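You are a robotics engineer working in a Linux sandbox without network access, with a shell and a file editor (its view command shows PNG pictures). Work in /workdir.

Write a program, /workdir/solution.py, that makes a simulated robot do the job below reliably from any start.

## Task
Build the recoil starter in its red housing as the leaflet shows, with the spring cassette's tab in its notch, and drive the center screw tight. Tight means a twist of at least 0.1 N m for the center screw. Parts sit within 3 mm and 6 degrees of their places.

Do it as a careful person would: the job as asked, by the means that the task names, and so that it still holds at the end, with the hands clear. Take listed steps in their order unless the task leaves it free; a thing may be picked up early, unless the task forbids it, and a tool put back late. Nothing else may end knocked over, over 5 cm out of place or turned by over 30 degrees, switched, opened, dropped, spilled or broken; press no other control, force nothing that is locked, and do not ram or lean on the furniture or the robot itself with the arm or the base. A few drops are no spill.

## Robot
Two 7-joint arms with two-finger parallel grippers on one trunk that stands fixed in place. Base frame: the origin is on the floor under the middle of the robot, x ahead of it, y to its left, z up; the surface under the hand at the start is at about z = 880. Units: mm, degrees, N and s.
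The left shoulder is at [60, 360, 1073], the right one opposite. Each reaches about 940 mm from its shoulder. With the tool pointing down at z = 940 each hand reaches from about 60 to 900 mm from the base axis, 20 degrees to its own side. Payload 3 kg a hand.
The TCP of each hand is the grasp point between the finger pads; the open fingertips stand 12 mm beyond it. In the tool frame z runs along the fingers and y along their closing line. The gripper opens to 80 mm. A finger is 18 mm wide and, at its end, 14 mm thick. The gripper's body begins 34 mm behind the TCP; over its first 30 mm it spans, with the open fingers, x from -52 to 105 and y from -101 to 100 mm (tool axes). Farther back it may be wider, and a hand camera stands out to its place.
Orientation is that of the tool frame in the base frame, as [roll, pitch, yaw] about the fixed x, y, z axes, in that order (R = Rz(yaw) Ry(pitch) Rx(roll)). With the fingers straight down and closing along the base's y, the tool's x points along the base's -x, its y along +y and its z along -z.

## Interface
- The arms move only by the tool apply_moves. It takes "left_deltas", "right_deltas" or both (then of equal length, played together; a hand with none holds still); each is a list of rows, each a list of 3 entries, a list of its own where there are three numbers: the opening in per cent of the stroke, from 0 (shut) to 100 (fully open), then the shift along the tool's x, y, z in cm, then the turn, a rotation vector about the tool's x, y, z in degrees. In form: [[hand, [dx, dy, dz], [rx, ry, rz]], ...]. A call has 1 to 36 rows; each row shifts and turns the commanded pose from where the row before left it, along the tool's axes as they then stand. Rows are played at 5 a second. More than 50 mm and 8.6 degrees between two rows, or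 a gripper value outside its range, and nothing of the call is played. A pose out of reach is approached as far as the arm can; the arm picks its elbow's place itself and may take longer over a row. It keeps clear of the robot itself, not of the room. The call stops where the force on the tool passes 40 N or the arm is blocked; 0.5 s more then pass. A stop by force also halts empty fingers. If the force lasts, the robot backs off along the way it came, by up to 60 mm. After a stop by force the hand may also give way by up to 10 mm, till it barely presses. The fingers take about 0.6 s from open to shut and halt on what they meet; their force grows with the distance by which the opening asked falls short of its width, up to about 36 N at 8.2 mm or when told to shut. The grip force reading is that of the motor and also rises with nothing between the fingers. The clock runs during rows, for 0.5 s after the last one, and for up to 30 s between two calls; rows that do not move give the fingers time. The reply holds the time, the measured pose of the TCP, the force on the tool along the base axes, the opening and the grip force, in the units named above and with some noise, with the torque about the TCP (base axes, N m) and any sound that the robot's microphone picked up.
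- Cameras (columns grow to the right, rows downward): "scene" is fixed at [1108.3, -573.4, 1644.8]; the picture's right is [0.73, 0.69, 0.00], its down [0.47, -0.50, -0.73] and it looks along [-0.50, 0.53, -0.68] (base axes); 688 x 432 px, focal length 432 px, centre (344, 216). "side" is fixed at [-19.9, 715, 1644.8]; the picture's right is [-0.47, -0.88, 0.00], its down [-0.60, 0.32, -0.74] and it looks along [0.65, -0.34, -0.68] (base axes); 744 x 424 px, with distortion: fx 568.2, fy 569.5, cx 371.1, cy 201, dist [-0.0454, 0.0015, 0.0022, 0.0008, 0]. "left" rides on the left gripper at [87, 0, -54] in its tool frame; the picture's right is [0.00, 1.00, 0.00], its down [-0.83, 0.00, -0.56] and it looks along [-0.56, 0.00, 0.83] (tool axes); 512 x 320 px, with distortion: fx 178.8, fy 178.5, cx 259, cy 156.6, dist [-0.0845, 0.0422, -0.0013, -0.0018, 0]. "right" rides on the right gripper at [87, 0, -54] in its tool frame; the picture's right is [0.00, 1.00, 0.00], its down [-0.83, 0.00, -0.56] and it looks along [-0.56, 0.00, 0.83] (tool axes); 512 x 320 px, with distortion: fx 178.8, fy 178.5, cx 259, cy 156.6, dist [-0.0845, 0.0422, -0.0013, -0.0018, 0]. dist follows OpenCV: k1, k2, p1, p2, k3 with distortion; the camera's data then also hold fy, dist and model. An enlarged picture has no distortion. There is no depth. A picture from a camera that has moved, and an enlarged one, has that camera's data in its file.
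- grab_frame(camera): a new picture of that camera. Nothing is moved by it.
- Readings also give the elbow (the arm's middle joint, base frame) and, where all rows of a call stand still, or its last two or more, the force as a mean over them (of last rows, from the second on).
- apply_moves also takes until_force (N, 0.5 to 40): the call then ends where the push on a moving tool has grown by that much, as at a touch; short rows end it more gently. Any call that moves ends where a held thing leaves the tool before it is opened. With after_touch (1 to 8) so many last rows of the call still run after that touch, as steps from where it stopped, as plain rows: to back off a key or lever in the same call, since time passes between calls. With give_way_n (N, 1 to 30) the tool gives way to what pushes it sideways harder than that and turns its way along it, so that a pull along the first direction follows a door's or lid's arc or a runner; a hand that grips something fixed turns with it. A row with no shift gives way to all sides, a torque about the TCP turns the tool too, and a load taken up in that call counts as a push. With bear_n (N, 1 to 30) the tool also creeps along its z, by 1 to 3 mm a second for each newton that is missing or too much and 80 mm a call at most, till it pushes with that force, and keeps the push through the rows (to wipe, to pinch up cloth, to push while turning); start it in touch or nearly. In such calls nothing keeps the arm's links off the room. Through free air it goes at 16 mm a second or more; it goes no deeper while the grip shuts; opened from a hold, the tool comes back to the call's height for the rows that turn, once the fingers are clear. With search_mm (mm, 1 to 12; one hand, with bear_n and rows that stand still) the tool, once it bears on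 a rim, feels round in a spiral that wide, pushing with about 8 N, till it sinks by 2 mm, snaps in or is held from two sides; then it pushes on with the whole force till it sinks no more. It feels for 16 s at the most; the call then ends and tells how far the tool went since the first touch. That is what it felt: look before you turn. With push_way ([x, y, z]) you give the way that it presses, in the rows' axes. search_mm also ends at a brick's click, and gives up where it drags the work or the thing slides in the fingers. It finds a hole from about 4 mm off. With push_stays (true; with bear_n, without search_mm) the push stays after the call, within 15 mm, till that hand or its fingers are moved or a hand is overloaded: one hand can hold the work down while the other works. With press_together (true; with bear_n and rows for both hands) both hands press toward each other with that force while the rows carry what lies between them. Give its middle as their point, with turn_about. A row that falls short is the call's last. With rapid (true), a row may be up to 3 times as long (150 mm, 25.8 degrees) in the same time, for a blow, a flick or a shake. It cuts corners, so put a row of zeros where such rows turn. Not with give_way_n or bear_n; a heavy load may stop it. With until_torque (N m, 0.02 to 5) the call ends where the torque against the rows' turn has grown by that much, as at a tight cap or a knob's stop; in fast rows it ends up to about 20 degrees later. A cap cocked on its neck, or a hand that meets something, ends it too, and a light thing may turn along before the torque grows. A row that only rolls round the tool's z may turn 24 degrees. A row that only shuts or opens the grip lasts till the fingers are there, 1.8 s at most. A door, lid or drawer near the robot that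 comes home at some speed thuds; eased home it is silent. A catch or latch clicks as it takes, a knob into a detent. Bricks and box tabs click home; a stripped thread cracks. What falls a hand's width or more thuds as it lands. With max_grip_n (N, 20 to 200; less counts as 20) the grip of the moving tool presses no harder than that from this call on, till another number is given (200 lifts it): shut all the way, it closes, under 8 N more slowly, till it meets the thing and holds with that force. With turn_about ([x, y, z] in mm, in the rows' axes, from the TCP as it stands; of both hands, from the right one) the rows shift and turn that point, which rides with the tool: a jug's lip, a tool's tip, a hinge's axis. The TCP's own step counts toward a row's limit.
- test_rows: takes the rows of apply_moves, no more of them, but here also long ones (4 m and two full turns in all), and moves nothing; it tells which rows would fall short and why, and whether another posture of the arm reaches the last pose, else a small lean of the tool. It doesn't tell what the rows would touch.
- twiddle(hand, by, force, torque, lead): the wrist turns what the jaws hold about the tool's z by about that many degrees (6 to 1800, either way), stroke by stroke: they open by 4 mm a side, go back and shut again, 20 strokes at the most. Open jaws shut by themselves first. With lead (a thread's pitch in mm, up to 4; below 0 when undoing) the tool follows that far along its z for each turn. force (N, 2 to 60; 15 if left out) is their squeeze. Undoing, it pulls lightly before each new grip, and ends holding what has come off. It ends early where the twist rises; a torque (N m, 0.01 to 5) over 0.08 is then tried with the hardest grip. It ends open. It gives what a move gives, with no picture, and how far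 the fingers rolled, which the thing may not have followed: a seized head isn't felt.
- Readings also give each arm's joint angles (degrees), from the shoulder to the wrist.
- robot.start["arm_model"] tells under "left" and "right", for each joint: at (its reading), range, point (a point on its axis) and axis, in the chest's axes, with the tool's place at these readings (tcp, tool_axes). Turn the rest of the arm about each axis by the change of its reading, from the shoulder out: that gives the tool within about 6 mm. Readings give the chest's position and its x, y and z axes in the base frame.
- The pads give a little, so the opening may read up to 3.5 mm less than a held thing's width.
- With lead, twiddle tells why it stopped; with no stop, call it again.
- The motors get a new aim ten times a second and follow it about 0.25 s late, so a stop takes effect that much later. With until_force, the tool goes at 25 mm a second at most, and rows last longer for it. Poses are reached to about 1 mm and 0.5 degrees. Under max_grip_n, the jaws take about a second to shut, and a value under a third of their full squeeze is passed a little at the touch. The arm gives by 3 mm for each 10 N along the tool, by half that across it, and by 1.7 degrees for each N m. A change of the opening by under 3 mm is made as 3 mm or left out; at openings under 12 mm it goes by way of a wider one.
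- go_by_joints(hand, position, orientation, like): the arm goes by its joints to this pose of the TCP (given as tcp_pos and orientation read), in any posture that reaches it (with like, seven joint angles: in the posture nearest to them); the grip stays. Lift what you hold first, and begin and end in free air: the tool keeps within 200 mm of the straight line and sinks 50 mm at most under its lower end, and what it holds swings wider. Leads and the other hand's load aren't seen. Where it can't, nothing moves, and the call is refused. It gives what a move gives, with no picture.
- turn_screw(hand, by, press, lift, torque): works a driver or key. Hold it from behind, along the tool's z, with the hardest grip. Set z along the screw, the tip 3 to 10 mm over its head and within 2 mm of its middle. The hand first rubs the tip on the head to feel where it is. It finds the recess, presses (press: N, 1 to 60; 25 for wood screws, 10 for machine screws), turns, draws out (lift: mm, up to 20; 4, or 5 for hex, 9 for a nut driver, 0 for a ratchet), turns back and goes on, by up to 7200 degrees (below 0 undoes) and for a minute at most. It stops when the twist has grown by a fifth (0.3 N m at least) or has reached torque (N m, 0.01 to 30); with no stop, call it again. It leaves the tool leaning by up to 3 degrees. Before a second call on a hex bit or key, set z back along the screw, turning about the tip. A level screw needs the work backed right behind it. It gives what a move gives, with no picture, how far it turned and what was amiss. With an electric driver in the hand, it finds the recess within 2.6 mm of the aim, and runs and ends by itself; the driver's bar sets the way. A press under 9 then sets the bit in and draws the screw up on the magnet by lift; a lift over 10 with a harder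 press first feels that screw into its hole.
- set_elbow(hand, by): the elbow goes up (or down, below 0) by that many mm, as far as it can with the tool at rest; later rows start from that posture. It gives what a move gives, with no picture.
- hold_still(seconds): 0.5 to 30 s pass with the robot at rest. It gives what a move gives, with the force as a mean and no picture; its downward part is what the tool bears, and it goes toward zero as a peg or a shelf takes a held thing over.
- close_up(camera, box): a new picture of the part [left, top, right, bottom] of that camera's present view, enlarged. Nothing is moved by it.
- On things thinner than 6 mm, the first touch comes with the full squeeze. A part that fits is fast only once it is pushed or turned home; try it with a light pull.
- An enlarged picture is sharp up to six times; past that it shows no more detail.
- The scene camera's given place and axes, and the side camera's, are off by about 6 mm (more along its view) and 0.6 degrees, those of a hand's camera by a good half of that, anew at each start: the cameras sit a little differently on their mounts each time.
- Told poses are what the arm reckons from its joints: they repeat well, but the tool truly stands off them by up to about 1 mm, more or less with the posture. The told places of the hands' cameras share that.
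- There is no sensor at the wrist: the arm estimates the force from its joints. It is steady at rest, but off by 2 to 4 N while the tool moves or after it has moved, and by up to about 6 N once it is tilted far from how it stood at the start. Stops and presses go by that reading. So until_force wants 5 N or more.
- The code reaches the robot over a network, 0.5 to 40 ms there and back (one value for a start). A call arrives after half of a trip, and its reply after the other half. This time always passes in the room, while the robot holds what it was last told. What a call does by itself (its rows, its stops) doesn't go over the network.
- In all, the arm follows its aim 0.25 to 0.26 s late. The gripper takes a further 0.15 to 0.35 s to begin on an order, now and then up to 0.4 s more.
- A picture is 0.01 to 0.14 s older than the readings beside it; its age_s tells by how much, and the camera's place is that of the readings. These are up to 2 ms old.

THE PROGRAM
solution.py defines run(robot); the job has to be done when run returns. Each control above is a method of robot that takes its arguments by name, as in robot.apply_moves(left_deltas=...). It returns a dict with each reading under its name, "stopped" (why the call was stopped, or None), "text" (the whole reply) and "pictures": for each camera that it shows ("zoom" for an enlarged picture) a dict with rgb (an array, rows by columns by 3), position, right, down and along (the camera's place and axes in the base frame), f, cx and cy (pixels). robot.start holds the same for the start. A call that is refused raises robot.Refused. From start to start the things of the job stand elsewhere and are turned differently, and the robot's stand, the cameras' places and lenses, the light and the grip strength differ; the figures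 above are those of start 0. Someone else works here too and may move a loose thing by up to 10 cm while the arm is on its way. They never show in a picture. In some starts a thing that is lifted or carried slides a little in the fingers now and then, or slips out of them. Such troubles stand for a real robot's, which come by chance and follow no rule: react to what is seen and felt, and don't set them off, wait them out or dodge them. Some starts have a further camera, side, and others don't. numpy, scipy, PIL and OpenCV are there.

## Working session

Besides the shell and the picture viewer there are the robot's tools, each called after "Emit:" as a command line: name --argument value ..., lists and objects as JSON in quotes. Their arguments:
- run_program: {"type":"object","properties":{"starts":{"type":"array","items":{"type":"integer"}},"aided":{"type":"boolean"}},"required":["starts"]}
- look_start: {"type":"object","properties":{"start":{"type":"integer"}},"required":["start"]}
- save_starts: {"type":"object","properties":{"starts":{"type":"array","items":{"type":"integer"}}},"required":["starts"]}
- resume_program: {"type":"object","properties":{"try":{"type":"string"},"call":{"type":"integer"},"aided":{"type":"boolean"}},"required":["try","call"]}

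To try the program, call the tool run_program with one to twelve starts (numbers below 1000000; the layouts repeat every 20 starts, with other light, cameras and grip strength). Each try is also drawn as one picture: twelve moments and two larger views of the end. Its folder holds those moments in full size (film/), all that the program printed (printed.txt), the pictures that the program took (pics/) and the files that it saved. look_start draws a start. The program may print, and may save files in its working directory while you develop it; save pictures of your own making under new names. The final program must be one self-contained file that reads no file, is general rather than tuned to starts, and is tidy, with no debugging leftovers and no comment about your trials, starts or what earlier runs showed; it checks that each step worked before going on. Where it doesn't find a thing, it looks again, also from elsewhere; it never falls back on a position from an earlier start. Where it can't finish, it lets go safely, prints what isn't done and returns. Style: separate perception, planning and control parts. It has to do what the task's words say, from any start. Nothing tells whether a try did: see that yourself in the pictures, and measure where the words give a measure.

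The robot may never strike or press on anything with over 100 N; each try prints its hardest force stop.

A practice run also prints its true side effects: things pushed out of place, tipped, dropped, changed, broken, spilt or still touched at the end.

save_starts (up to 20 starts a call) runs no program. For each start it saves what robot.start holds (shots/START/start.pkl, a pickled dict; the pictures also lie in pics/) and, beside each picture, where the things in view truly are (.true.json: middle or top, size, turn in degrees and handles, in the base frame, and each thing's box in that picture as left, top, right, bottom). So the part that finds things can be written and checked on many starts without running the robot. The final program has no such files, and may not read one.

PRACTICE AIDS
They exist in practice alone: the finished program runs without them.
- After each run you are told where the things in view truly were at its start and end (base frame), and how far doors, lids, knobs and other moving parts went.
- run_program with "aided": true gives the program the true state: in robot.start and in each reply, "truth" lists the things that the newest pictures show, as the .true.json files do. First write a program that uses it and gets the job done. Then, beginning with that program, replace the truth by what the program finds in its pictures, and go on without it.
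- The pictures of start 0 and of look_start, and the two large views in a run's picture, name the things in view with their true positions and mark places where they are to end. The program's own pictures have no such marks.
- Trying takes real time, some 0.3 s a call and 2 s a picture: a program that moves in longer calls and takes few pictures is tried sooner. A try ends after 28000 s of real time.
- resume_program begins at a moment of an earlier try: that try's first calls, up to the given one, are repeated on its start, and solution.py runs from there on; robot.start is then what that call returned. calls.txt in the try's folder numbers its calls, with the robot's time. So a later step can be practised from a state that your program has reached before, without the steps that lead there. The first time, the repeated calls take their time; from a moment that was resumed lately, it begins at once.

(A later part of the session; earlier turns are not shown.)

```bash
cd /workdir; cat dev/src/d_plan.py
```

```text
# ---------------------------------------------------------------------------
# Planning: what is where, and which poses the hands take
# ---------------------------------------------------------------------------

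TABLE_HEIGHT = 880.0
LOOKOUT_HEIGHT = 158.0   # of the fingertips over the board, for searching
CLEAR_HEIGHT = 80.0      # over the board, an empty hand passes all of the kit
UPENDED_HEIGHT = 125.0   # over the board, a large part stands no higher when it leans in the housing
SIDE_ROOM = 280.0        # a looking hand keeps within this to either side of the housing, and so over the board
CROSSING = 150.0         # a hand goes this far into the other one's half at most
SPARE = 8.0              # the open fingers are this much wider than what they take
APPROACH = 28.0          # from this far off a grasp gets its last look
STAND_OFF = 110.0        # from this far off a hand goes straight to the other one
STROKE = 96.0            # the driver's turn at one go
TIGHT = 0.35             # the twist that the screw is seen to bear in the end
LEANS = [*range(-180, -30, 10), *range(-30, 30, 5), *range(30, 180, 10)]
PAD_SPOTS = lattice((0, -3, 3, -6, 6), (2.5, 4, 5.5, 8))  # off the pad's middle line, and back from its tip


@dataclass(eq=False)
class Item:
    """One thing on the bench: its seat on another thing, and where it was last seen."""
    part: Part
    base: object = None
    seat: np.ndarray = None
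    thread: float = 0               # how far it is screwed down from that seat
    pose: np.ndarray = None
    seated: bool = False
    doubtful: bool = False          # a look-alike would have shown as well
    fallen: bool = False            # it slipped from a hand, and has not been taken up since
    buried: bool = False            # it fell in beside the reel
    home: np.ndarray = None         # where it was first taken from
    whereabouts: np.ndarray = None  # where to begin searching when it is not at its pose
    refused: list = field(default_factory=list)  # tool poses from which it could not be taken
    nudged: list = field(default_factory=list)   # tool poses from which it was nudged
    mirages: list = field(default_factory=list)  # places where it seemed to be, but was not when the hand came

    @property
    def untouched(self):
        return self.home is None and not self.refused

    @property
    def middle(self):
        return point_in(self.pose, self.part.shape.middle)

    def goal(self, like, exact=False):
        """Its seated pose; of equivalent ones, the one nearest to the given pose.

        The exact one is where it would be if its base sat just right, too.
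        """
        base = self.base
        goal = (base.goal(base.pose) if exact and base.base else base.pose) @ self.seat
        spin = azimuth((inverse(goal) @ levelled(like))[:3, 0])
        period = self.part.period
        return goal @ spun(round(spin / period) * period if period else spin)

    def forget_if_doubtful(self):
        if self.pose is not None and self.doubtful:
            self.mirages.append(self.middle)
            self.pose = None

    def at_home(self):
        away = length(self.middle - point_in(self.home, self.part.shape.middle))
        return away < 20 and angle_between(axis(self.pose), axis(self.home)) < 12

    def sits(self):
        if self.base is None:
            return True
        goal = self.goal(self.pose)
        away = self.middle - point_in(goal, self.part.shape.middle)
        away[2] -= np.clip(away[2], -self.thread, 0)
        return length(away) < 2 and difference(goal, self.pose)[1] < 4 and self.base.sits()


class Bench:
    """The things of the job, in the leaflet's order."""

    def __init__(self):
        self.housing = Item(HOUSING, seated=True)
        self.cassette = Item(CASSETTE, self.housing, pose(5 * UP))
        self.reel = Item(REEL, self.housing, pose(15 * UP))
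        self.collar = Item(COLLAR, self.housing, pose(38 * UP))
        self.pawls = [Item(PAWL, self.reel, spun(spin) @ pose([*-PAWL_HOLE, 22.75])) for spin in (0, 180)]
        self.plate = Item(PLATE, self.housing, pose(48 * UP))
        self.screw = Item(SCREW, self.plate, pose(3 * UP), thread=6)
        self.driver = Item(DRIVER)
        self.layers = [[self.cassette], [self.reel], [self.collar, *self.pawls], [self.plate], [self.screw]]
        self.steps = sum(self.layers, [])
        self.items = [self.housing, *self.steps, self.driver]

    @property
    def level(self):
        """The height of the board."""
        return TABLE_HEIGHT if self.housing.pose is None else origin(self.housing.pose)[2]

    @property
    def table(self):
        return self.level - BOARD_THICKNESS * (self.housing.pose is not None)

    @property
    def top(self):
        """The height of what is built so far."""
        return max((origin(item.pose)[2] + item.part.shape.hull[:, 2].max() for item in self.items
                    if item.seated and item.pose is not None), default=self.level + CLEAR_HEIGHT)

    @property
    def ceiling(self):
        """The height at which a hand passes everything; a large part that has fallen may stand on end."""
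        upended = any(item.fallen and not item.seated and item.part.shape.radius > 40 for item in self.items)
        return (self.level + UPENDED_HEIGHT if upended else self.top) + 10

    @property
    def ground(self):
        """The shapes and poses of the board and the table, once the housing has shown where they are."""
        return [] if self.housing.pose is None else self.fixtures(BOARD, RACKS, TABLE)

    @property
    def thread_left(self):
        """The gap between the screw's head and the plate."""
        return max(0.0, origin(self.screw.pose)[2] + HEAD_UNDERSIDE - origin(self.plate.pose)[2] - PLATE_TOP)

    @property
    def exposed(self):
        """The seated parts that others do not cover."""
        covers = {self.cassette: [self.reel], self.reel: self.pawls, **dict.fromkeys(self.layers[2], [self.plate])}
        covered = [item for item, others in covers.items() if all(other.seated for other in others)]
        return [item for item in self.steps if item.seated and item not in covered]

    def fixtures(self, *shapes):
        """These shapes that go with the board, each with its pose."""
        return [(shape, levelled(self.housing.pose)) for shape in shapes]

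    def above(self, item):
        """The parts that go in over this one, topmost first."""
        index = [item in layer for layer in self.layers].index(True)
        return sum(self.layers[index + 1:], [])[::-1]

    def may_be_inside(self, item):
        """Whether the item has been handled and is not known to be out of the housing."""
        if item.home is None:
            return False
        return item.pose is None or length((item.middle - origin(self.housing.pose))[:2]) < WALL.radius

    def beside_reel(self, item, frame):
        """Whether the item in this pose lies in the gap round the reel, too deep for the fingers."""
        if not self.reel.seated or item in self.layers[0] + self.layers[1]:
            return False
        points = placed(inverse(self.housing.pose) @ frame, item.part.shape.hull)
        return (length(points.mean(0)[:2]) < WALL.radius - 4
                and points[:, 2].min() < FLANGE_TOP - 4 and points[:, 2].max() < FLANGE_TOP + 6)

    def is_twin(self, item, frame):
        """Whether another part of the item's kind is known to be at this pose."""
        middle = point_in(frame, item.part.shape.middle)
        return any(length(point_in(other, shape.middle) - middle) < 8
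                   for shape, other in self.besides(item) if shape is item.part.shape)

    def share_out_pawls(self):
        """The pawl nearer to the housing goes in first."""
        poses = sorted((pawl.pose for pawl in self.pawls),
                       key=lambda frame: np.inf if frame is None else difference(frame, self.housing.pose)[0])
        for pawl, frame in zip(self.pawls, poses):
            pawl.pose = frame

    def besides(self, *left_out):
        """The shapes and poses of the known things, but for these."""
        return [(item.part.shape, item.pose) for item in self.items if item.pose is not None and item not in left_out]

    def update_assembly(self, item, frame):
        """Takes a new pose of one seated thing; the others shift with it."""
        shift = origin(frame) - origin(item.pose)
        for other in self.items:
            if other.seated:
                other.pose = shifted(other.pose, shift)
        item.pose = frame

    def move_board(self, change):
        """The board has slid, and all that is on it with it."""
        for item in self.items:
            item.pose, item.home = (None if old is None else change @ old for old in (item.pose, item.home))
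            item.mirages = []


class Reach:
    """What one arm can reach, from the robot's own model of it."""

    def __init__(self, start, side):
        model = start['arm_model'][side]
        joints, pointing = np.array(model['point']), np.array(model['tool_axes'])[2]
        wrist = joints[4] - model['tcp']
        self.shoulder = np.array(start['chest position']) + joints[0] @ np.array(start['chest axes'])
        self.side = np.sign(joints[0][1])
        self.span = length(joints[3] - joints[0]) + length(joints[4] - joints[3])
        self.wrist_back, self.wrist_aside = abs(wrist @ pointing), length(np.cross(wrist, pointing))
        self.sense = np.sign(np.dot(model['axis'][6], pointing))
        self.limits = model['range'][6]

    def _flange(self, position, pointing):
        """From the shoulder to the back of the hand, and its direction across the hand."""
        arm = position - self.wrist_back * pointing - self.shoulder
        return arm, unit(arm - np.sum(arm * pointing, -1, keepdims=True) * pointing)

    def margin(self, tools):
        """How much farther the arm could stretch."""
        arm, outward = self._flange(origin(tools), axis(tools))
        return self.span - length(arm - self.wrist_aside * outward)

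    def twist(self, tools):
        """About what the last joint reads."""
        outward = self._flange(origin(tools), axis(tools))[1]
        across = np.einsum('...i,...ij->...j', outward, tools[..., :3, :3]) * [-1, 1, 0]
        return wrapped(self.sense * azimuth(across), np.mean(self.limits))

    def can_twist(self, tools):
        twist = self.twist(tools)
        return (twist > self.limits[0] + 2) & (twist < self.limits[1] - 2)

    def tool(self, position, pointing, twist):
        outward = self._flange(position, pointing)[1]
        x = -heading(self.sense * twist)[:2] @ [outward, np.cross(pointing, outward)]
        frame = pose(position)
        frame[:3, :3] = np.column_stack([x, np.cross(pointing, x), pointing])
        return frame

    def strain(self, tools, rise=0.0):
        """A cost of holding the tool so and of rising from there; infinite out of reach."""
        margin = np.minimum(self.margin(tools), self.margin(shifted(tools, rise * UP)))
        cost = (np.maximum(14 - margin, 0) / 8) ** 2 + (self.twist(tools) / 130) ** 2
        own_side = origin(tools)[..., 1] * self.side > -CROSSING
        return np.where((margin > 2) & own_side & self.can_twist(tools), cost, np.inf)

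    def within(self, tool, margin=3):
        """The tool pose, drawn toward the shoulder until it is in reach."""
        while self.margin(tool) < margin:
            tool = shifted(tool, unit(self.shoulder - origin(tool)) * [2, 2, 0])
        return tool

    def viewpoint(self, point, height, aside, turn):
        """A tool pose at this height from which the camera sees the point clear of the fingers."""
        yaw = azimuth(point - self.shoulder) + turn
        position = np.array([*point[:2], height]) + heading(yaw + 90) * aside
        return self.within(pointing_down(position, yaw - aside / 3))

    def route(self, start, end, floor, load):
        """Poses from start to end on which the hand and its load stay above the floor and the wrist unwinds."""
        points = np.vstack([finger_points(FULL_OPENING), PALM_POINTS, load])
        twists = self.twist(start), self.twist(end)
        count = 1 + int(max(difference(start, end)[0] / 60, abs(twists[1] - twists[0]) / 24,
                            angle_between(axis(start), axis(end)) / 12))
        route = []
        for share in np.linspace(0, 1, count + 1):
            position, pointing, twist = ((1 - share) * a + share * b for a, b in
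                                         ((origin(start), origin(end)), (axis(start), axis(end)), twists))
            tool = self.tool(position, unit(pointing), twist)
            tool = shifted(tool, max(0, floor - placed(tool, points)[:, 2].min()) * UP)
            route.append(self.within(tool, 20 if 0 < share < 1 else 3))
        return route + [end]


def clearance(tools, points, things, floor=-np.inf):
    """For each tool pose, the least gap of its points."""
    batches = (tools[first:first + 200] for first in range(0, len(tools), 200))
    return np.concatenate([[], *(gaps(placed(batch, points), things, floor).min(1) for batch in batches)])


def way_out(tools):
    """The steepest way up that leads along the pads."""
    closing = tools[..., :3, 1]
    return unit(UP - closing[..., 2:] * closing)


def crowding(first, second, widths):
    """For pairs of grasps on one part, a cost of the hands being so near each other; infinite if they touch."""
    costs = 0
    for relative, (own, other) in ((inverse(first) @ second, widths), (inverse(second) @ first, widths[::-1])):
        hand = [(PALM, np.eye(4)), (finger_shape(own), FINGER_AXES)]
        fingers = clearance(relative, np.vstack([finger_points(other), finger_points(other + SPARE)]), hand)
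        palm = clearance(relative, PALM_POINTS, hand)
        costs += np.where((fingers > 1) & (palm > 6), (np.maximum(4 - fingers, 0) / 1.4) ** 2, np.inf)
    return costs


class Grasps:
    """Grasps of one width on a part: a table of tool poses in the part's frame, and what each costs.

    If they go all round, each row is the one before it, turned on about the part's axis.
    """

    def __init__(self, part, width, tools, costs, all_round=False):
        self.width, self.tools, self.costs, self.all_round = width, tools, costs, all_round
        itself = [(part.shape, np.eye(4))]
        self.fingers, self.palm = (clearance(tools.reshape(-1, 4, 4), points, itself).reshape(tools.shape[:2])
                                   for points in (finger_points(width + 6), PALM_POINTS))

    def costs_at(self, frame, things, floor, spare, steepest, wanted):
        """A cost for each wanted grasp with the part in this pose; infinite where the hand has no room."""
        tools = frame @ self.tools
        tilts = angle_between(axis(tools), -UP)
        fingers, palm = np.where(wanted & (tilts <= steepest), self.fingers, 0), self.palm.copy()
        shut, opened = finger_points(self.width), finger_points(self.width + spare)
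< truncated lines 303-398 >
...nch.housing.pose)[1])
        return aside - np.clip(aside, -room, room)

    def in_reach(self, point):
        return (point[0] > 300 and abs(self.beyond(point, SIDE_ROOM)) < 170
                and any(reach.margin(pointing_down(point)) > -40 for reach in self.reach.values()))

    @property
    def straight_ahead(self):
        return np.mean([reach.shoulder + 0.9 * reach.span * X for reach in self.reach.values()], 0)

    @property
    def open_spot(self):
        """A place on the table, before the board, where both hands have room."""
        return np.array([origin(self.bench.housing.pose)[0] - 225, self.straight_ahead[1], self.bench.table])

    def free_spot(self, item):
        """The place by the open spot where no other thing lies."""
        spots, room = self.open_spot + np.outer((0, 1, -1, 2, -2), 80 * Y), 60
        for other in self.bench.items:
            if other is not item and other.pose is not None:
                room = np.minimum(room, length(spots - other.middle) - other.part.shape.radius)
        return spots[np.argmax(room)]

    def parking(self, side):
        reach = self.reach[side]
        return pointing_down([reach.shoulder[0] + 470, reach.shoulder[1] - reach.side * 50, self.bench.level + 200])

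    def retreat(self, side):
        """A place farther back and higher up than the parking place."""
        return shifted(self.parking(side), [-120, self.reach[side].side * 30, 130])

    def waiting(self, side, tool, load):
        """Where a loaded hand in this pose goes out of the way: low over the bare table."""
        reach = self.reach[side]
        place = np.array([reach.shoulder[0] + 420, reach.side * 240, origin(tool)[2]])
        tool = reach.tool(place, axis(tool), reach.twist(tool))
        return shifted(tool, (self.bench.level + 15 - placed(tool, np.vstack([load, PALM_POINTS]))[:, 2].min()) * UP)

    def intrudes(self, side, tool):
        """Whether a hand in this pose is far into the other one's half."""
        return bool(np.min(placed(tool, PALM_POINTS)[:, 1] * self.reach[side].side) < -200)

    def lookouts(self, centre):
        """Places over which to search, from the centre outward, as far as an arm gets."""
        offsets = lattice((0, -150, -300), (0, -190, 190, -380, 380, -570, 570), (0,))
        spots = offsets + [*centre[:2], self.bench.level]
        spots = [spot for spot in spots if spot[0] > 350 and abs(self.beyond(spot, SIDE_ROOM)) < 130]
        return sorted(spots, key=lambda spot: length((spot - centre)[:2]))

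    def viewpoint(self, side, point, height, aside):
        """A tool pose for a view of the point, turned round it as far as it takes to see past the housing's wall."""
        reach, housing = self.reach[side], self.bench.housing.pose
        height = max(self.bench.level + height, self.bench.ceiling) + FINGERTIP
        tools = [reach.viewpoint(point, height, aside, turn) for turn in (0, 40, -40, 80, -80, 120, -120, 160, -160)]
        around = point + 4 * heading(np.arange(0, 360, 90))
        for tool in tools if housing is not None else ():
            local = inverse(housing) @ tool
            hidden = WALL.hides(placed(inverse(housing), around), point_in(local, CAMERA_PLACE))
            handy = tool is tools[0] or reach.can_twist(tool) and placed(local, PALM_POINTS)[:, 0].max() < 130
            if hidden.sum() < 2 and handy:
                return tool
        return tools[0]

    def obstacles(self, item):
        return self.bench.besides(item) + self.bench.fixtures(BOARD, RACKS, KEEP_OUT)

    def floor_under(self, item, frame):
        return min(self.bench.level, lowest(item.part.at_rest(frame), frame))

    def choices(self, item, grasps, frame, spare, steepest, rise, wanted=True):
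        """For each arm that can, what it costs to hold the item by these grasps in this pose and to rise from there."""
        strains = {side: reach.strain(frame @ grasps.tools, rise) for side, reach in self.reach.items()}
        wanted = wanted & np.isfinite(list(strains.values())).any(0)
        costs = grasps.costs_at(frame, self.obstacles(item), self.floor_under(item, frame), spare, steepest, wanted)
        choices = [Choice(side, grasps, costs + strain, np.zeros(costs.shape)) for side, strain in strains.items()]
        return [choice for choice in choices if choice.possible.any()]

    def takings(self, item, kinds, frame):
        """The choices for taking the item from this pose; what has failed before costs more."""
        rise = max(APPROACH, item.seated * (item.part.entry + 10))
        choices = [choice for grasps in kinds for choice in self.choices(item, grasps, frame, SPARE, 48, rise)]
        for choice, tool in itertools.product(choices, item.refused):
            distance, angle = difference(tool, (frame @ choice.grasps.tools).reshape(-1, 4, 4))
            choice.costs += 6 * np.exp(-(distance / 4) ** 2 - (angle / 25) ** 2).reshape(choice.costs.shape)
        return choices

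    def leavings(self, item, goal, steepest):
        """The choices for leaving the item at the goal."""
        rise = max(self.bench.top + 8 - lowest(item.part.shape, goal), 15)
        choices = [choice for grasps in firm_grasps(item.part)
                   for choice in self.choices(item, grasps, goal, 5, steepest, rise)]
        for choice in choices:
            if item.part.period == 0 and choice.grasps.all_round:
                costs = choice.costs
                choice.spins = (costs.argmin(0) - np.arange(len(costs))[:, None]) * 360 / len(costs)
                choice.costs = np.broadcast_to(costs.min(0), costs.shape)
        return choices

    @staticmethod
    def transfer(takings, leavings, goal):
        """The best way for one hand to bring an item to the goal, if there is one."""
        options = []
        for taking, leaving in itertools.product(takings, leavings):
            if (taking.side, taking.grasps) == (leaving.side, leaving.grasps):
                costs, grasps = taking.costs + leaving.costs, taking.grasps
                best = np.unravel_index(costs.argmin(), costs.shape)
                end = goal @ spun(leaving.spins[best])
                options.append(Transfer(taking.side, grasps.tools[best], grasps.width, end, costs[best]))
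        return cheapest(options)

    def meeting(self, grasps):
        """The best pose for a part that both hands hold by these grasps, over the open spot, and its cost."""
        across = swing(axis(grasps['right']) - axis(grasps['left']), Y)
        frames = pose(self.open_spot * [1, 1, 0], np.outer(np.arange(0, 360, 10), Y)) @ pose(turn=across)
        depths = np.min([placed(frames @ grasp, PALM_POINTS)[..., 2].min(1) for grasp in grasps.values()], 0)
        frames = shifted(frames, np.outer(self.bench.level + 30 - np.minimum(depths, -30), UP))
        costs = -depths / 50
        for side, grasp in grasps.items():
            reach, tools = self.reach[side], frames @ grasp
            costs += reach.strain(tools) + (angle_between(axis(tools), -UP) / 40) ** 2
            costs += ((reach.twist(tools) - np.mean(reach.limits)) / 110) ** 6
        return frames[costs.argmin()], costs.min()

    def relay(self, takings, leavings, goal):
        """The best way for one hand to take an item and pass it to the other, if there is one."""
        options = []
        for first, second in itertools.product(takings, leavings):
            if first.side == second.side:
                continue
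            gives, takes = first.grasps.tools[first.possible], second.grasps.tools[second.possible]
            costs = first.costs[first.possible][:, None] + second.costs[second.possible]
            costs[axis(gives) @ axis(takes).T > -0.25] = np.inf
            i, k = np.divmod(np.argsort(costs, axis=None)[:min(4000, np.isfinite(costs).sum())], len(takes))
            costs = costs[i, k] + crowding(gives[i], takes[k], (first.grasps.width, second.grasps.width))
            for best in np.argsort(costs)[:min(40, np.isfinite(costs).sum())]:
                give, take, spin = gives[i[best]], takes[k[best]], second.spins[second.possible][k[best]]
                frame, cost = self.meeting({first.side: give, second.side: take})
                options.append(Transfer(first.side, give, first.grasps.width, frame, cost + costs[best],
                                        Transfer(second.side, take, second.grasps.width, goal @ spun(spin), 0)))
        return cheapest(options)

    def delivery(self, item):
        """How the item gets to its seat: by one hand if that is easy, else from hand to hand."""
        goal = item.goal(item.pose)
        choices = self.takings(item, firm_grasps(item.part), item.pose), self.leavings(item, goal, 30)
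        direct = self.transfer(*choices, goal)
        return direct if direct and direct.cost < 35 else self.relay(*choices, goal) or direct

    def homing(self, item):
        """The best way for one hand to lay the item back where it came from, if there is one."""
        takings = self.takings(item, firm_grasps(item.part), item.pose)
        return self.transfer(takings, self.leavings(item, item.home, 48), item.home)

    def removal(self, item):
        """The best way to lay the item on the open spot so that it comes to rest there, if there is one."""
        part, spot, options = item.part, self.free_spot(item), []
        takings = self.takings(item, firm_grasps(part) + makeshift_grasps(part, item.pose), item.pose)
        limit = min((taking.costs.min() for taking in takings), default=0) + 25
        turns = [(0 * UP, 60)]
        for (rank, rest), tilt in itertools.product(enumerate(part.bare_rests), (0, 15, 30)):
            turn = swing(item.pose[:3, :3] @ rest, UP)
            turns.append((turn - unit(turn) * min(tilt, length(turn)), 5 * rank + tilt / 3))
        for (turn, drawback), yaw in itertools.product(turns, range(30, 360, 60)):
            frame = spun(yaw) @ pose(turn=turn) @ item.pose
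            goal = shifted(frame, spot - [*point_in(frame, part.shape.middle)[:2], lowest(part.shape, frame)])
            if part is DRIVER and self.driving(goal) is None:
                drawback += 50
            for taking in (taking for taking in takings if taking.costs.min() < limit):
                leavings = self.choices(item, taking.grasps, goal, 5, 48, 50, taking.costs < limit)
                option = self.transfer([taking], leavings, goal)
                if option:
                    options.append(replace(option, cost=option.cost + drawback, shrink=option.width - 2.5))
        return cheapest(options)

    @staticmethod
    def nudge_starts(item, bearing):
        """Where shut fingers stand to push the item this way, or to drag it by its top: tool pose, press and cost."""
        body, way, tips = placed(item.pose, item.part.shape.hull), heading(bearing), finger_points(0)
        crest = body[body[:, 2] > body[:, 2].max() - 1.5].mean(0)
        for yaw in bearing + np.arange(0, 360, 90):
            for aside, height in itertools.product((0, -5, 5, -10, 10), (1.5, 6)):
                place = [*item.middle[:2], body[:, 2].min() + FINGERTIP + height] + aside * heading(bearing + 90)
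                tool = pointing_down(place, yaw)
                behind = (body @ way).min() - (placed(tool, tips[tips[:, 2] > 0]) @ way).max() - 2
                yield shifted(tool, behind * way), -1, (aside / 3) ** 2 + 2 * height
            for ahead, lean in itertools.product((1, 5, 9), (0, 10, 16)):
                tool = pointing_down(crest + ahead * way - 4 * UP, yaw, lean) @ pose(-FINGERTIP * UP)
                yield tool, 1.5, 15 + ahead + lean / 2

    def nudge(self, item):
        """The best straight stroke with shut fingers that brings the item into the open, if there is one."""
        things, pitfalls = self.obstacles(item), [(REEL_GAP, self.bench.housing.pose)] if self.bench.reel.seated else []
        body, hand = placed(item.pose, item.part.shape.hull[::5]), np.vstack([finger_points(0), PALM_POINTS])
        surroundings = item.middle + np.vstack([heading(np.arange(0, 360, 20)) * radius for radius in range(12, 48, 5)])
        runs, options = np.arange(0, 81, 4), []
        for bearing in range(0, 360, 15):
            shifts = pose(np.outer(runs, heading(bearing)))
            blocked = np.mean(gaps(placed(shifts, body), things + pitfalls) < -1, 1)
            cramped = np.mean(gaps(placed(shifts, surroundings), things) < 0, 1)
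            drawback = (400 * np.maximum.accumulate(blocked) + 100 * (blocked + cramped) + runs / 60
                        + length(item.middle + origin(shifts) - self.open_spot) / 15)
            for tool, press, cost in self.nudge_starts(item, bearing):
                clear = clearance(shifts @ tool, hand, things, self.bench.table) > 0.8
                cost += sum(10 * np.exp(-(difference(tool, tried)[0] / 6) ** 2) for tried in item.nudged)
                for side, reach in self.reach.items() if clear[0] else ():
                    costs = np.maximum.accumulate(np.where(clear, reach.strain(shifts @ tool, 20), np.inf))
                    costs += np.maximum(20 - reach.margin(shifts @ pointing_down(item.middle)), 0) / 4
                    costs = np.where(runs > 10, costs + drawback + cost, np.inf)
                    goal = shifts[costs.argmin()] @ item.pose
                    options.append(Transfer(side, inverse(item.pose) @ tool, 0, goal, costs.min(), press=press))
        return cheapest(options)

    def over_screw(self, side):
        """The upright tool pose whose fingertips go round the screw's head."""
        head = point_in(self.bench.screw.pose, (HEAD_UNDERSIDE + 1.3) * UP)
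        return pointing_down(head + FINGERTIP * UP, azimuth(head - self.reach[side].shoulder))

    def driving(self, frame):
        """The best way to take the driver from this pose and stand it on the screw, at the start of a stroke."""
        head, options = point_in(self.bench.screw.pose, HEAD_TOP * UP), []
        for taking in self.takings(self.bench.driver, [jaw_grasps(DRIVER, DRIVING_JAW)], frame):
            reach, costs = self.reach[taking.side], taking.costs
            grasp = taking.grasps.tools[np.unravel_index(costs.argmin(), costs.shape)]
            yaw = azimuth(head - reach.shoulder) - 15 * reach.side + STROKE / 2
            goal = pose(head) @ spun(yaw - azimuth(axis(grasp)))
            strain = reach.strain(goal @ spun([0, -STROKE]) @ grasp, 20).sum()
            options.append(Transfer(taking.side, grasp, DRIVING_JAW.width, goal, costs.min() + strain))
        return cheapest(options)

    def side_views(self, side, point):
        """Two tool poses from which a hand sees a point that the other hand stands over."""
        reach = self.reach[side]
        bearings = azimuth(reach.shoulder - point) - reach.side * np.array([15, 52])
        return [reach.within(pointing_down(point + heading(bearing) * away + 80 * UP, bearing + 180, 12))
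                for bearing, away in zip(bearings, (160, 190))]
```

```bash
cd /workdir; sed -n 303,400p dev/src/d_plan.py
```

```text
        for room, points, height in ((fingers, opened, 0), (palm, PALM_POINTS, 0),
                                     (fingers, shut, 0), (fingers, opened, 12)):
            can = (fingers > 0.2) & (palm > 4)
            raised = shifted(tools[can], height * way_out(tools[can]))
            room[can] = np.minimum(room[can], clearance(raised, points, things, floor))
        overhang = (tools[..., 0, :3] @ PALM_POINTS.T).max(-1)
        cramped = ((np.maximum(3 - fingers, 0) / 1.4) ** 2 + ((10 - palm) / 4) ** 2
                   + (np.maximum(overhang - 60, 0) / 50) ** 2)
        return np.where((fingers > 0.2) & (palm > 4), self.costs + (tilts / 12) ** 2 + cramped, np.inf)


@cache
def jaw_grasps(part, jaw):
    """All grasps by one jaw of a part."""
    closings = heading(np.arange(0, 360, 15)) if jaw.direction is None else np.outer((1, -1), jaw.direction)
    pointing = X if abs(closings[0, 2]) > 0.9 else -UP
    square = pose(np.tile(jaw.point, (len(closings), 1)))
    square[:, :3, :3] = np.stack(np.broadcast_arrays(np.cross(closings, pointing), closings, pointing), -1)
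    lean, offset, depth = np.array([(lean, *spot) for lean in LEANS if abs(lean) <= jaw.lean for spot in PAD_SPOTS]).T
    tools = square[:, None] @ pose(turn=np.outer(lean, Y)) @ pose(np.outer(offset, X) + np.outer(depth - FINGERTIP, UP))
    costs = jaw.cost + ((8 - depth) / 3.5) ** 2 + (offset / 3.5) ** 2
    return Grasps(part, jaw.width, tools, costs, jaw.direction is None)


def firm_grasps(part):
    return [jaw_grasps(part, jaw) for jaw in part.jaws]


def makeshift_grasps(part, frame):
    """Pinches from above on whatever of the part comes between the pads, good enough to move it aside."""
    leans = pose(turn=[lean for lean in lattice(*[range(-45, 46, 15)] * 2, (0,)) if length(lean) < 48])
    turns = inverse(frame) @ (leans[:, None] @ pointing_down(0 * UP, np.arange(0, 360, 15))).reshape(-1, 4, 4)
    turns = moved_to(turns, part.shape.middle)
    body = placed(inverse(turns), part.shape.hull)
    x, y, z = np.moveaxis(body, -1, 0).copy()
    found = []
    for offset, depth in lattice(np.linspace(-1, 1, 11) * (part.shape.radius + 2), (3.5, 5.5, 8, 12, 18, 24)):
        aside = np.abs(x - offset)
        tip = np.min(z, 1, where=aside < 8.7, initial=1e3) + depth
        rim, ends, spots, slips = np.maximum(aside - 8.7, z - tip[:, None]), [], [], []
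        for across in (y, -y):
            ends.append(np.max(across, 1, where=rim < 0, initial=-1e3))
            slips.append(ends[-1] - np.max(across, 1, where=rim < -1.5, initial=-2e3))
            touching = (rim < 0) & (across > ends[-1][:, None] - 0.8)
            spots.append(np.einsum('ij,ijk->ik', touching, body) / (touching.sum(1)[:, None] + 1e-9))
        tools = turns @ pose(np.column_stack([offset + 0 * tip, (ends[0] - ends[1]) / 2, tip - FINGERTIP]))
        costs = (12 + (angle_between(spots[0] - spots[1], Y) / 10) ** 2 + 10 * np.max(slips, 0) ** 2
                 + (offset / 15) ** 2 + 12 / depth)
        found.append((tools, costs, np.ceil((ends[0] + ends[1]) / 3) * 3))
    tools, costs, widths = map(np.concatenate, zip(*found))
    good = (costs < 60) & (widths > 3) & (widths <= FULL_OPENING - SPARE)
    return [Grasps(part, width, tools[None, good & (widths == width)], costs[good & (widths == width)])
            for width in np.unique(widths[good])]


@dataclass
class Choice:
    """What some grasps cost one arm, with the part in one pose; a round part may be spun for them."""
    side: str
    grasps: Grasps
    costs: np.ndarray
    spins: np.ndarray

    @property
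    def possible(self):
        return np.isfinite(self.costs)


@dataclass
class Transfer:
    """How a part gets from where it is to a goal: by which arm, held how, and let go in which pose."""
    side: str
    grasp: np.ndarray
    width: float
    goal: np.ndarray
    cost: float
    onward: object = None  # how the other hand goes on with it from that goal
    shrink: float = 4      # by how much the fingers may shut farther than the width
    press: float = 0       # of a nudge: how far the fingers go on down after a touch


def cheapest(options):
    return min((option for option in options if np.isfinite(option.cost)), key=lambda option: option.cost, default=None)


class Planner:
    def __init__(self, start, bench):
        self.bench = bench
        self.reach = {side: Reach(start, side) for side in ('left', 'right')}

    def nearer_arm(self, point):
        return min(self.reach, key=lambda side: length(point - self.reach[side].shoulder))

    def beyond(self, point, room):
        """By how much the point lies farther to the left, or below 0 to the right, than this from the housing."""
        aside = point[1] - (0 if self.bench.housing.pose is None else origin(self.bench.housing.pose)[1])
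        return aside - np.clip(aside, -room, room)
```

```bash
cd /workdir; sed -n 1,420p dev/src/e_control.py
```

```text
# ---------------------------------------------------------------------------
# Control: the arms, and the steps of the job
# ---------------------------------------------------------------------------

PATIENCE = 30     # for the setbacks in one step
LIKELY = 0.3      # a wide view's likeness that is worth a closer look
PLAUSIBLE = 0.42  # the support at which a thing may be what is looked for
DISTINCT = 0.56   # the support that no look-alike reaches
CERTAIN = 0.5     # the support at which a thing that is followed is believed to be there
FAINT = 0.35      # below this support, it is not where it was expected
ASIDES = (-55, 55)
OUT_OF_REACH = 'out of reach'
PECKS = np.vstack([np.zeros(3), 0.7 * heading(np.array([0, 120, 240])), 1.3 * heading(np.array([60, 180, 300]))])


class Setback(Exception):
    """Something went wrong that another attempt may mend."""
    weight = 1


class Stuck(Setback):
    """A thing cannot be found, or cannot be got at."""
    weight = 6

    def __init__(self, item, trouble):
        super().__init__(f'the {item.part.name} {trouble}')
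        self.item = item


class Slid(Setback):
    """What a part is to go onto is not where it was."""

    def __init__(self, item):
        super().__init__(f'the {item.part.name} is no longer where it was')


class Unfinished(Exception):
    """The job cannot go on."""


class Body:
    """The robot, with the newest of each of its readings."""

    def __init__(self, robot):
        self.robot, self.readings = robot, dict(robot.start)

    def call(self, control, **arguments):
        try:
            reply = getattr(self.robot, control)(**arguments)
        except self.robot.Refused as refusal:
            raise Setback(f'{control} was refused: {refusal}') from refusal
        self.readings.update(reply)
        return reply


@dataclass
class Hold:
    """What a hand holds: its pose in the tool frame, the opening on it, and where it came from."""
    item: Item
    frame: np.ndarray
    opening: float
    source: np.ndarray

    @property
    def least_opening(self):
        """A thing that shifts between the pads may let them close a little, but no farther than this."""
        return self.opening - max(4, self.opening / 4)


class Arm:
    """One arm with its gripper and its camera."""

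    def __init__(self, body, side):
        self.body, self.side = body, side
        self.lens = body.robot.start['pictures'][side]
        self.told_mount = inverse(self.pose) @ camera_pose(self.lens)
        self.mount, self.white = self.told_mount, None
        self.aim, self.gap, self.hold = self.pose, self.opening, None

    def reading(self, name):
        return self.body.readings[f'{self.side}_{name}']

    @property
    def pose(self):
        turn = Rotation.from_euler('xyz', self.reading('orientation'), degrees=True)
        return pose(self.reading('tcp_pos'), turn.as_rotvec(degrees=True))

    @property
    def opening(self):
        return self.reading('opening')

    @property
    def load(self):
        """Points all over what the hand holds, in the tool frame."""
        return placed(self.hold.frame, self.hold.item.part.shape.hull) if self.hold else np.zeros((0, 3))

    def row(self, shift=(0, 0, 0), turn=(0, 0, 0)):
        per_cent = min(100, 100 * self.gap / FULL_OPENING)
        return [float(per_cent), [float(value) / 10 for value in shift], [float(value) for value in turn]]

    def play(self, rows, end=None, **options):
        """Plays rows that lead to this end and tells why they stopped, if they did; a lost load is a setback."""
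        reply = self.body.call('apply_moves', **{f'{self.side}_deltas': rows}, **options)
        end = self.aim if end is None else end
        short, off = OUT_OF_REACH in reply['text'], max(difference(end, self.pose)) > 4
        stopped = reply['stopped'] or (OUT_OF_REACH if short and off else None)
        self.aim = self.pose if stopped or short or off or 'bear_n' in options else end
        if self.hold and (self.opening < self.hold.least_opening or 'left the tool' in (stopped or '')):
            item, self.hold = self.hold.item, None
            item.pose, item.fallen, item.whereabouts = None, True, origin(self.pose)
            self.grip(self.opening + SPARE)
            raise Setback(f'the {item.part.name} slipped out of the fingers')
        return stopped

    def move(self, *tools, step=40.0, swing=8.0, **options):
        """Goes through these tool poses in straight lines; the step and the swing are per row."""
        while tools:
            tools = [tool for leg in zip((self.aim, *tools), tools) for tool in between(*leg, step, swing)]
            chunk, tools = tools[:36], tools[36:]
            changes = [inverse(start) @ end for start, end in zip((self.aim, *chunk), chunk)]
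            stopped = self.play([self.row(origin(change), turn_of(change)) for change in changes], chunk[-1], **options)
            if stopped:
                return stopped
        return None

    def shift(self, offset, **options):
        return self.move(shifted(self.aim, offset), **options)

    def rise(self, height):
        """Goes straight up by this much, however hard the tool was pushed down before."""
        tool = shifted(self.pose, height * UP)
        for _ in range(3):
            if origin(self.pose)[2] < origin(tool)[2] - 4:
                self.move(tool, step=2)

    def settle(self, tool, point=FINGERTIP * UP):
        """Goes to a pose and works off the error at one point of the tool.

        Each correction comes with a small rise, which frees the joints' friction.
        """
        if self.move(tool, step=5, until_force=15):
            self.shift(5 * UP)
            raise Setback(f'the {self.side} hand met something')
        for _ in range(5):
            miss, turn = point_in(tool, point) - point_in(self.pose, point), turn_of(tool @ inverse(self.pose))
            if length(miss[:2]) < 0.25 and abs(miss[2]) < 0.6 and length(turn) < 0.6:
                break
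            better = shifted(turned(self.aim, 0.7 * turn * (length(turn) > 0.3), point_in(self.aim, point)), 0.7 * miss)
            self.move(shifted(better, 3 * UP), better)
        if difference(self.pose, tool)[0] > 3:
            raise Setback(f'the {self.side} hand did not get to its place')
        self.aim = tool

    def grip(self, gap, **options):
        """Opens or shuts the fingers and waits till they stand still."""
        self.gap = gap
        for _ in range(4):
            before = self.opening
            self.play([self.row()] * 3, **options)
            if abs(self.opening - before) < 0.3 or abs(self.opening - gap) < 1:
                break

    def pause(self):
        """Stands still for a moment, and so notices a lost load."""
        self.play([self.row()])

    def release(self, gap):
        self.hold = None
        self.grip(gap)

    def twiddle(self, turns, lead):
        """Turns what stands between the fingers; tells whether it became too hard."""
        reply = self.body.call('twiddle', hand=self.side, by=float(360 * turns), lead=lead, force=15)
        self.aim, self.gap = self.pose, self.opening
        return 'too hard' in reply['text']

    @property
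    def wound_up(self):
        """Whether the upper arm has turned over, which leaves the shoulder little room to move."""
        return abs(self.reading('joint angles')[2]) > 75

    @property
    def overstretched(self):
        """Whether the elbow has gone through straight, from where rows cannot draw the arm in."""
        return self.reading('joint angles')[3] < 15

    def go_by_joints(self, tool, posture):
        orientation = Rotation.from_matrix(tool[:3, :3]).as_euler('xyz', degrees=True)
        self.body.call('go_by_joints', hand=self.side, position=origin(tool).tolist(),
                       orientation=orientation.tolist(), like=posture)
        self.aim = self.pose

    def unwind(self, tool):
        """Goes to this pose in the posture that the arm had at first."""
        self.go_by_joints(tool, list(self.body.robot.start[f'{self.side}_joint angles']))

    def draw_in(self, tool):
        """Goes to this pose, a little nearer to the shoulder, whichever way the elbow is bent."""
        if self.move(tool, step=10) and self.overstretched:
            posture = list(self.reading('joint angles'))
            self.go_by_joints(tool, [*posture[:3], 60, *posture[4:]])

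    @property
    def torque(self):
        """The twist on the hand about the vertical."""
        return self.reading('moment')[2]

    def picture(self, point, radius):
        """An enlarged picture of what is round a point."""
        local = point_in(inverse(self.pose @ self.mount), point)
        focal, depth = self.lens['f'], max(local[2], 20)
        flat = np.clip(local[:2] / depth, -1.3, 1.3)
        k1, k2 = self.lens.get('dist', (0, 0))[:2]
        centre = [self.lens['cx'], self.lens['cy']] + focal * flat * (1 + k1 * flat @ flat + k2 * (flat @ flat) ** 2)
        size = np.array(self.lens['rgb'].shape[1::-1])
        half = size / 2 * np.clip(2 * radius * focal * np.hypot(1, flat[1]) / depth / size[1], 1 / 6, 1)
        centre = np.clip(centre, half, size - half)
        box = [int(round(value)) for value in (*(centre - half), *(centre + half))]
        return self.body.call('close_up', camera=self.side, box=box)['pictures']['zoom']

    @property
    def fingers(self):
        """The fingers, as things that block a view."""
        return [(finger_shape(self.opening), self.pose @ FINGER_AXES)]

    def view(self, point, radius):
        picture = self.picture(point, radius)
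        return View(picture, camera_pose(picture) @ inverse(self.told_mount) @ self.mount, self.white, self.fingers)

    def calibrate(self):
        """Learns from the fingers how the camera sits; tells whether they showed well."""
        pictures, openings = [], []
        for gap, sides in ((76, (-44, 44)), (18, (0,))):
            self.grip(gap)
            pictures += [self.picture(point_in(self.pose, (0, side, 2)), 16.5) for side in sides]
            openings += [self.opening] * len(sides)
        self.mount, self.white, support = calibrate(pictures, openings, self.told_mount)
        self.gap = FULL_OPENING
        return support > CERTAIN


class Crew:
    """Both arms, on routes over the kit and out of each other's way."""

    def __init__(self, robot):
        self.body, self.bench = Body(robot), Bench()
        self.planner = Planner(robot.start, self.bench)
        self.arms = {side: Arm(self.body, side) for side in self.planner.reach}

    def reach(self, arm):
        return self.planner.reach[arm.side]

    def other(self, arm):
        return next(other for other in self.arms.values() if other is not arm)

    def nearer(self, point):
        """Of the free arms, the one nearer to the point."""
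        arm = self.arms[self.planner.nearer_arm(point)]
        return self.other(arm) if arm.hold else arm

    def cross(self, arm, tool):
        """Rises, crosses over to a tool pose and sinks to it; tells why it stopped, if it did."""
        route = self.reach(arm).route(arm.aim, tool, self.bench.ceiling, arm.load)
        pace = {'step': 25, 'swing': 5} if arm.hold else {}
        for leg, options in ((route[:1], {'step': 15}), (route[1:-1], pace), (route[-1:], {'step': 10})):
            stopped = sum(difference(arm.aim, leg[-1])) > 1.5 and arm.move(*leg, **options)
            if stopped:
                return stopped
        return None

    def travel(self, arm, tool, alone=True):
        """Goes to a tool pose; where the arm falls short, it draws in and goes on from there."""
        if alone:
            self.park(self.other(arm), self.planner.intrudes(arm.side, tool))
        if alone and not arm.hold:
            self.unwind(arm)
        for _ in range(3):
            stopped = self.cross(arm, tool)
            if stopped != OUT_OF_REACH:
                break
            arm.draw_in(self.reach(arm).within(shifted(arm.aim, 10 * UP), 30))
            self.unwind(arm)
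        if stopped:
            arm.shift(30 * UP, step=5)
            raise Setback(f'the {arm.side} hand was stopped on its way')

    def unwind(self, arm):
        """Gives a wound-up arm its plain posture again, well away from everything."""
        if arm.wound_up:
            retreat = self.planner.retreat(arm.side)
            self.cross(arm, retreat)
            if origin(arm.pose)[2] > self.bench.level + 160:
                with suppress(Setback):
                    arm.unwind(retreat)

    def park(self, arm, far=False):
        places = [self.planner.parking(arm.side), self.planner.retreat(arm.side)][far:]
        if arm.hold:
            places = [self.planner.waiting(arm.side, arm.aim, arm.load)]
        if all(difference(arm.aim, place)[0] > 30 for place in places):
            self.travel(arm, places[0], alone=False)


class Scout:
    """Moves the cameras about, and keeps the bench's poses up to date."""

    def __init__(self, crew):
        self.crew, self.bench, self.planner = crew, crew.bench, crew.planner

    def calibrate(self):
        for arm in self.crew.arms.values():
            for yaw, lean in ((0, -30), (40, -10), (-40, -10)):
                self.crew.travel(arm, pointing_down(origin(self.planner.parking(arm.side)), yaw, lean), alone=False)
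                if arm.calibrate():
                    break

    def views(self, arm, point, radii, height=CLEAR_HEIGHT, asides=ASIDES):
        """Views of a point, of each radius, from each side."""
        views = []
        for aside in np.subtract(asides, self.planner.beyond(point, SIDE_ROOM - np.ptp(asides) / 2)):
            self.crew.travel(arm, self.planner.viewpoint(arm.side, point, height, aside))
            views += [arm.view(point, radius) for radius in radii]
        return views

    def overview(self, spot, radius=130):
        return self.views(self.crew.nearer(spot), spot, [radius], LOOKOUT_HEIGHT, [0])[0]

    def examine(self, item, frame, tidy):
        """Has a close look at what seems to be the item in this pose."""
        part, middle = item.part, point_in(frame, item.part.shape.middle)
        views = self.views(self.crew.nearer(middle), middle, [min(part.shape.radius + 15, 115)])
        found = identify(part, tidy, views, frame, self.bench.besides(item), self.bench.ground)
        if part is HOUSING:
            found.pose = oriented_housing(views, found.pose)
        if any(length(mirage - middle) < part.shape.radius + 20 for mirage in item.mirages):
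            found.support -= 0.15
        found.support += 0.15 * self.bench.beside_reel(item, found.pose) - self.bench.is_twin(item, found.pose)
        return found

    def pick_out(self, item, views, tidy):
        """Examines what looks most like the item in these wide views; returns the best fit."""
        bench, best = self.bench, Fit(None, 0.0)
        guesses = [pair for view in views
                   for pair in guess(item.part, tidy, view, bench.table, bench.besides(item), bench.ground)
                   if pair[1] > LIKELY and self.planner.in_reach(origin(pair[0]))]
        for frame, _ in sorted(guesses, key=lambda pair: -pair[1])[:6]:
            with suppress(Setback):
                best = max(best, self.examine(item, frame, tidy))
            if best.support > DISTINCT:
                break
        return best

    def search(self, item, spots, tidy=False):
        """Looks over these spots until the item is found.

        The longer that takes, the less support will do; but a sighting far from where the item was lost counts less.
        """
        item.pose, best = None, Fit(None, 0.0)
        for count, spot in enumerate(spots):
            with suppress(Setback):
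                found = self.pick_out(item, [self.overview(spot)], tidy)
                if found.pose is not None and item.whereabouts is not None:
                    found.support -= np.clip((length((origin(found.pose) - item.whereabouts)[:2]) - 150) / 1500, 0, 0.1)
                best = max(best, found)
            if best.support > max(DISTINCT - 0.025 * count, PLAUSIBLE):
                item.pose, item.doubtful = best.pose, best.support < DISTINCT
                return
        item.mirages = []
        raise Stuck(item, 'is nowhere to be seen')

    def locate(self, item):
        """Finds the item where it was last seen, or else round about."""
        if item.seated and self.confirm(item):
            return
        if item.pose is not None:
            if not item.doubtful:
                item.whereabouts = item.middle
            found = self.examine(item, item.pose, item.untouched)
            stayed = length(point_in(found.pose, item.part.shape.middle) - item.middle) < 4
            if found.support > (PLAUSIBLE if stayed else DISTINCT):
                item.pose = found.pose
                return
        centre = origin(self.bench.housing.pose) if item.whereabouts is None else item.whereabouts
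        self.search(item, self.planner.lookouts(centre))

    def survey(self):
        """Finds the housing, and then what lies beside it, from large to small."""
        picture = self.crew.body.robot.start['pictures']['scene']
        hints = guess(HOUSING, True, View(picture, camera_pose(picture), np.full(3, 200)), TABLE_HEIGHT, [], [])
        spots = [origin(frame) for frame, _ in hints if self.planner.in_reach(origin(frame))]
        self.search(self.bench.housing, spots[:2] + self.planner.lookouts(self.planner.straight_ahead), True)
        views = [self.overview(origin(self.bench.housing.pose) + side * 200 * Y) for side in (1, -1)]
        for item in sorted(self.bench.items[1:], key=lambda item: -item.part.shape.radius):
            found = self.pick_out(item, views, True)
            item.pose = found.pose if found.support > PLAUSIBLE else None
        self.bench.share_out_pawls()

    def refit_base(self, item, views, frame):
        """Measures what the item sits on or is to sit on, with the item in this pose."""
        base, others = item.base, [*self.bench.besides(item.base, item), (item.part.shape, frame)]
        slack = 1.5, 1.5, 0.3, 1.5 * bool(base.part.period)
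        found = track(base.part.shape, views, levelled(base.pose), others, slack)
        if found.support < CERTAIN:
            raise Slid(base)
        self.bench.update_assembly(base, found.pose)

    def inspect(self, item):
        """Measures an item that was put on its seat, and what it sits on; tells whether it showed there."""
        part, housing, views = item.part, self.bench.housing, []
        for aside in ASIDES:
            pair = self.views(self.crew.nearer(item.middle), item.middle, (part.shape.radius + 10, 88), asides=[aside])
            align(pair, HOUSING.shape, housing.pose, self.bench.besides(housing))
            views += pair
        if item.base is not housing:
            self.refit_base(item, views, item.pose)
        others = self.bench.besides(item)
        found = track(part.at_rest(item.pose), views, item.pose, others, (1.5, 2, 2, 3 * bool(part.period)))
        found = respun(part, views, found, others)
```

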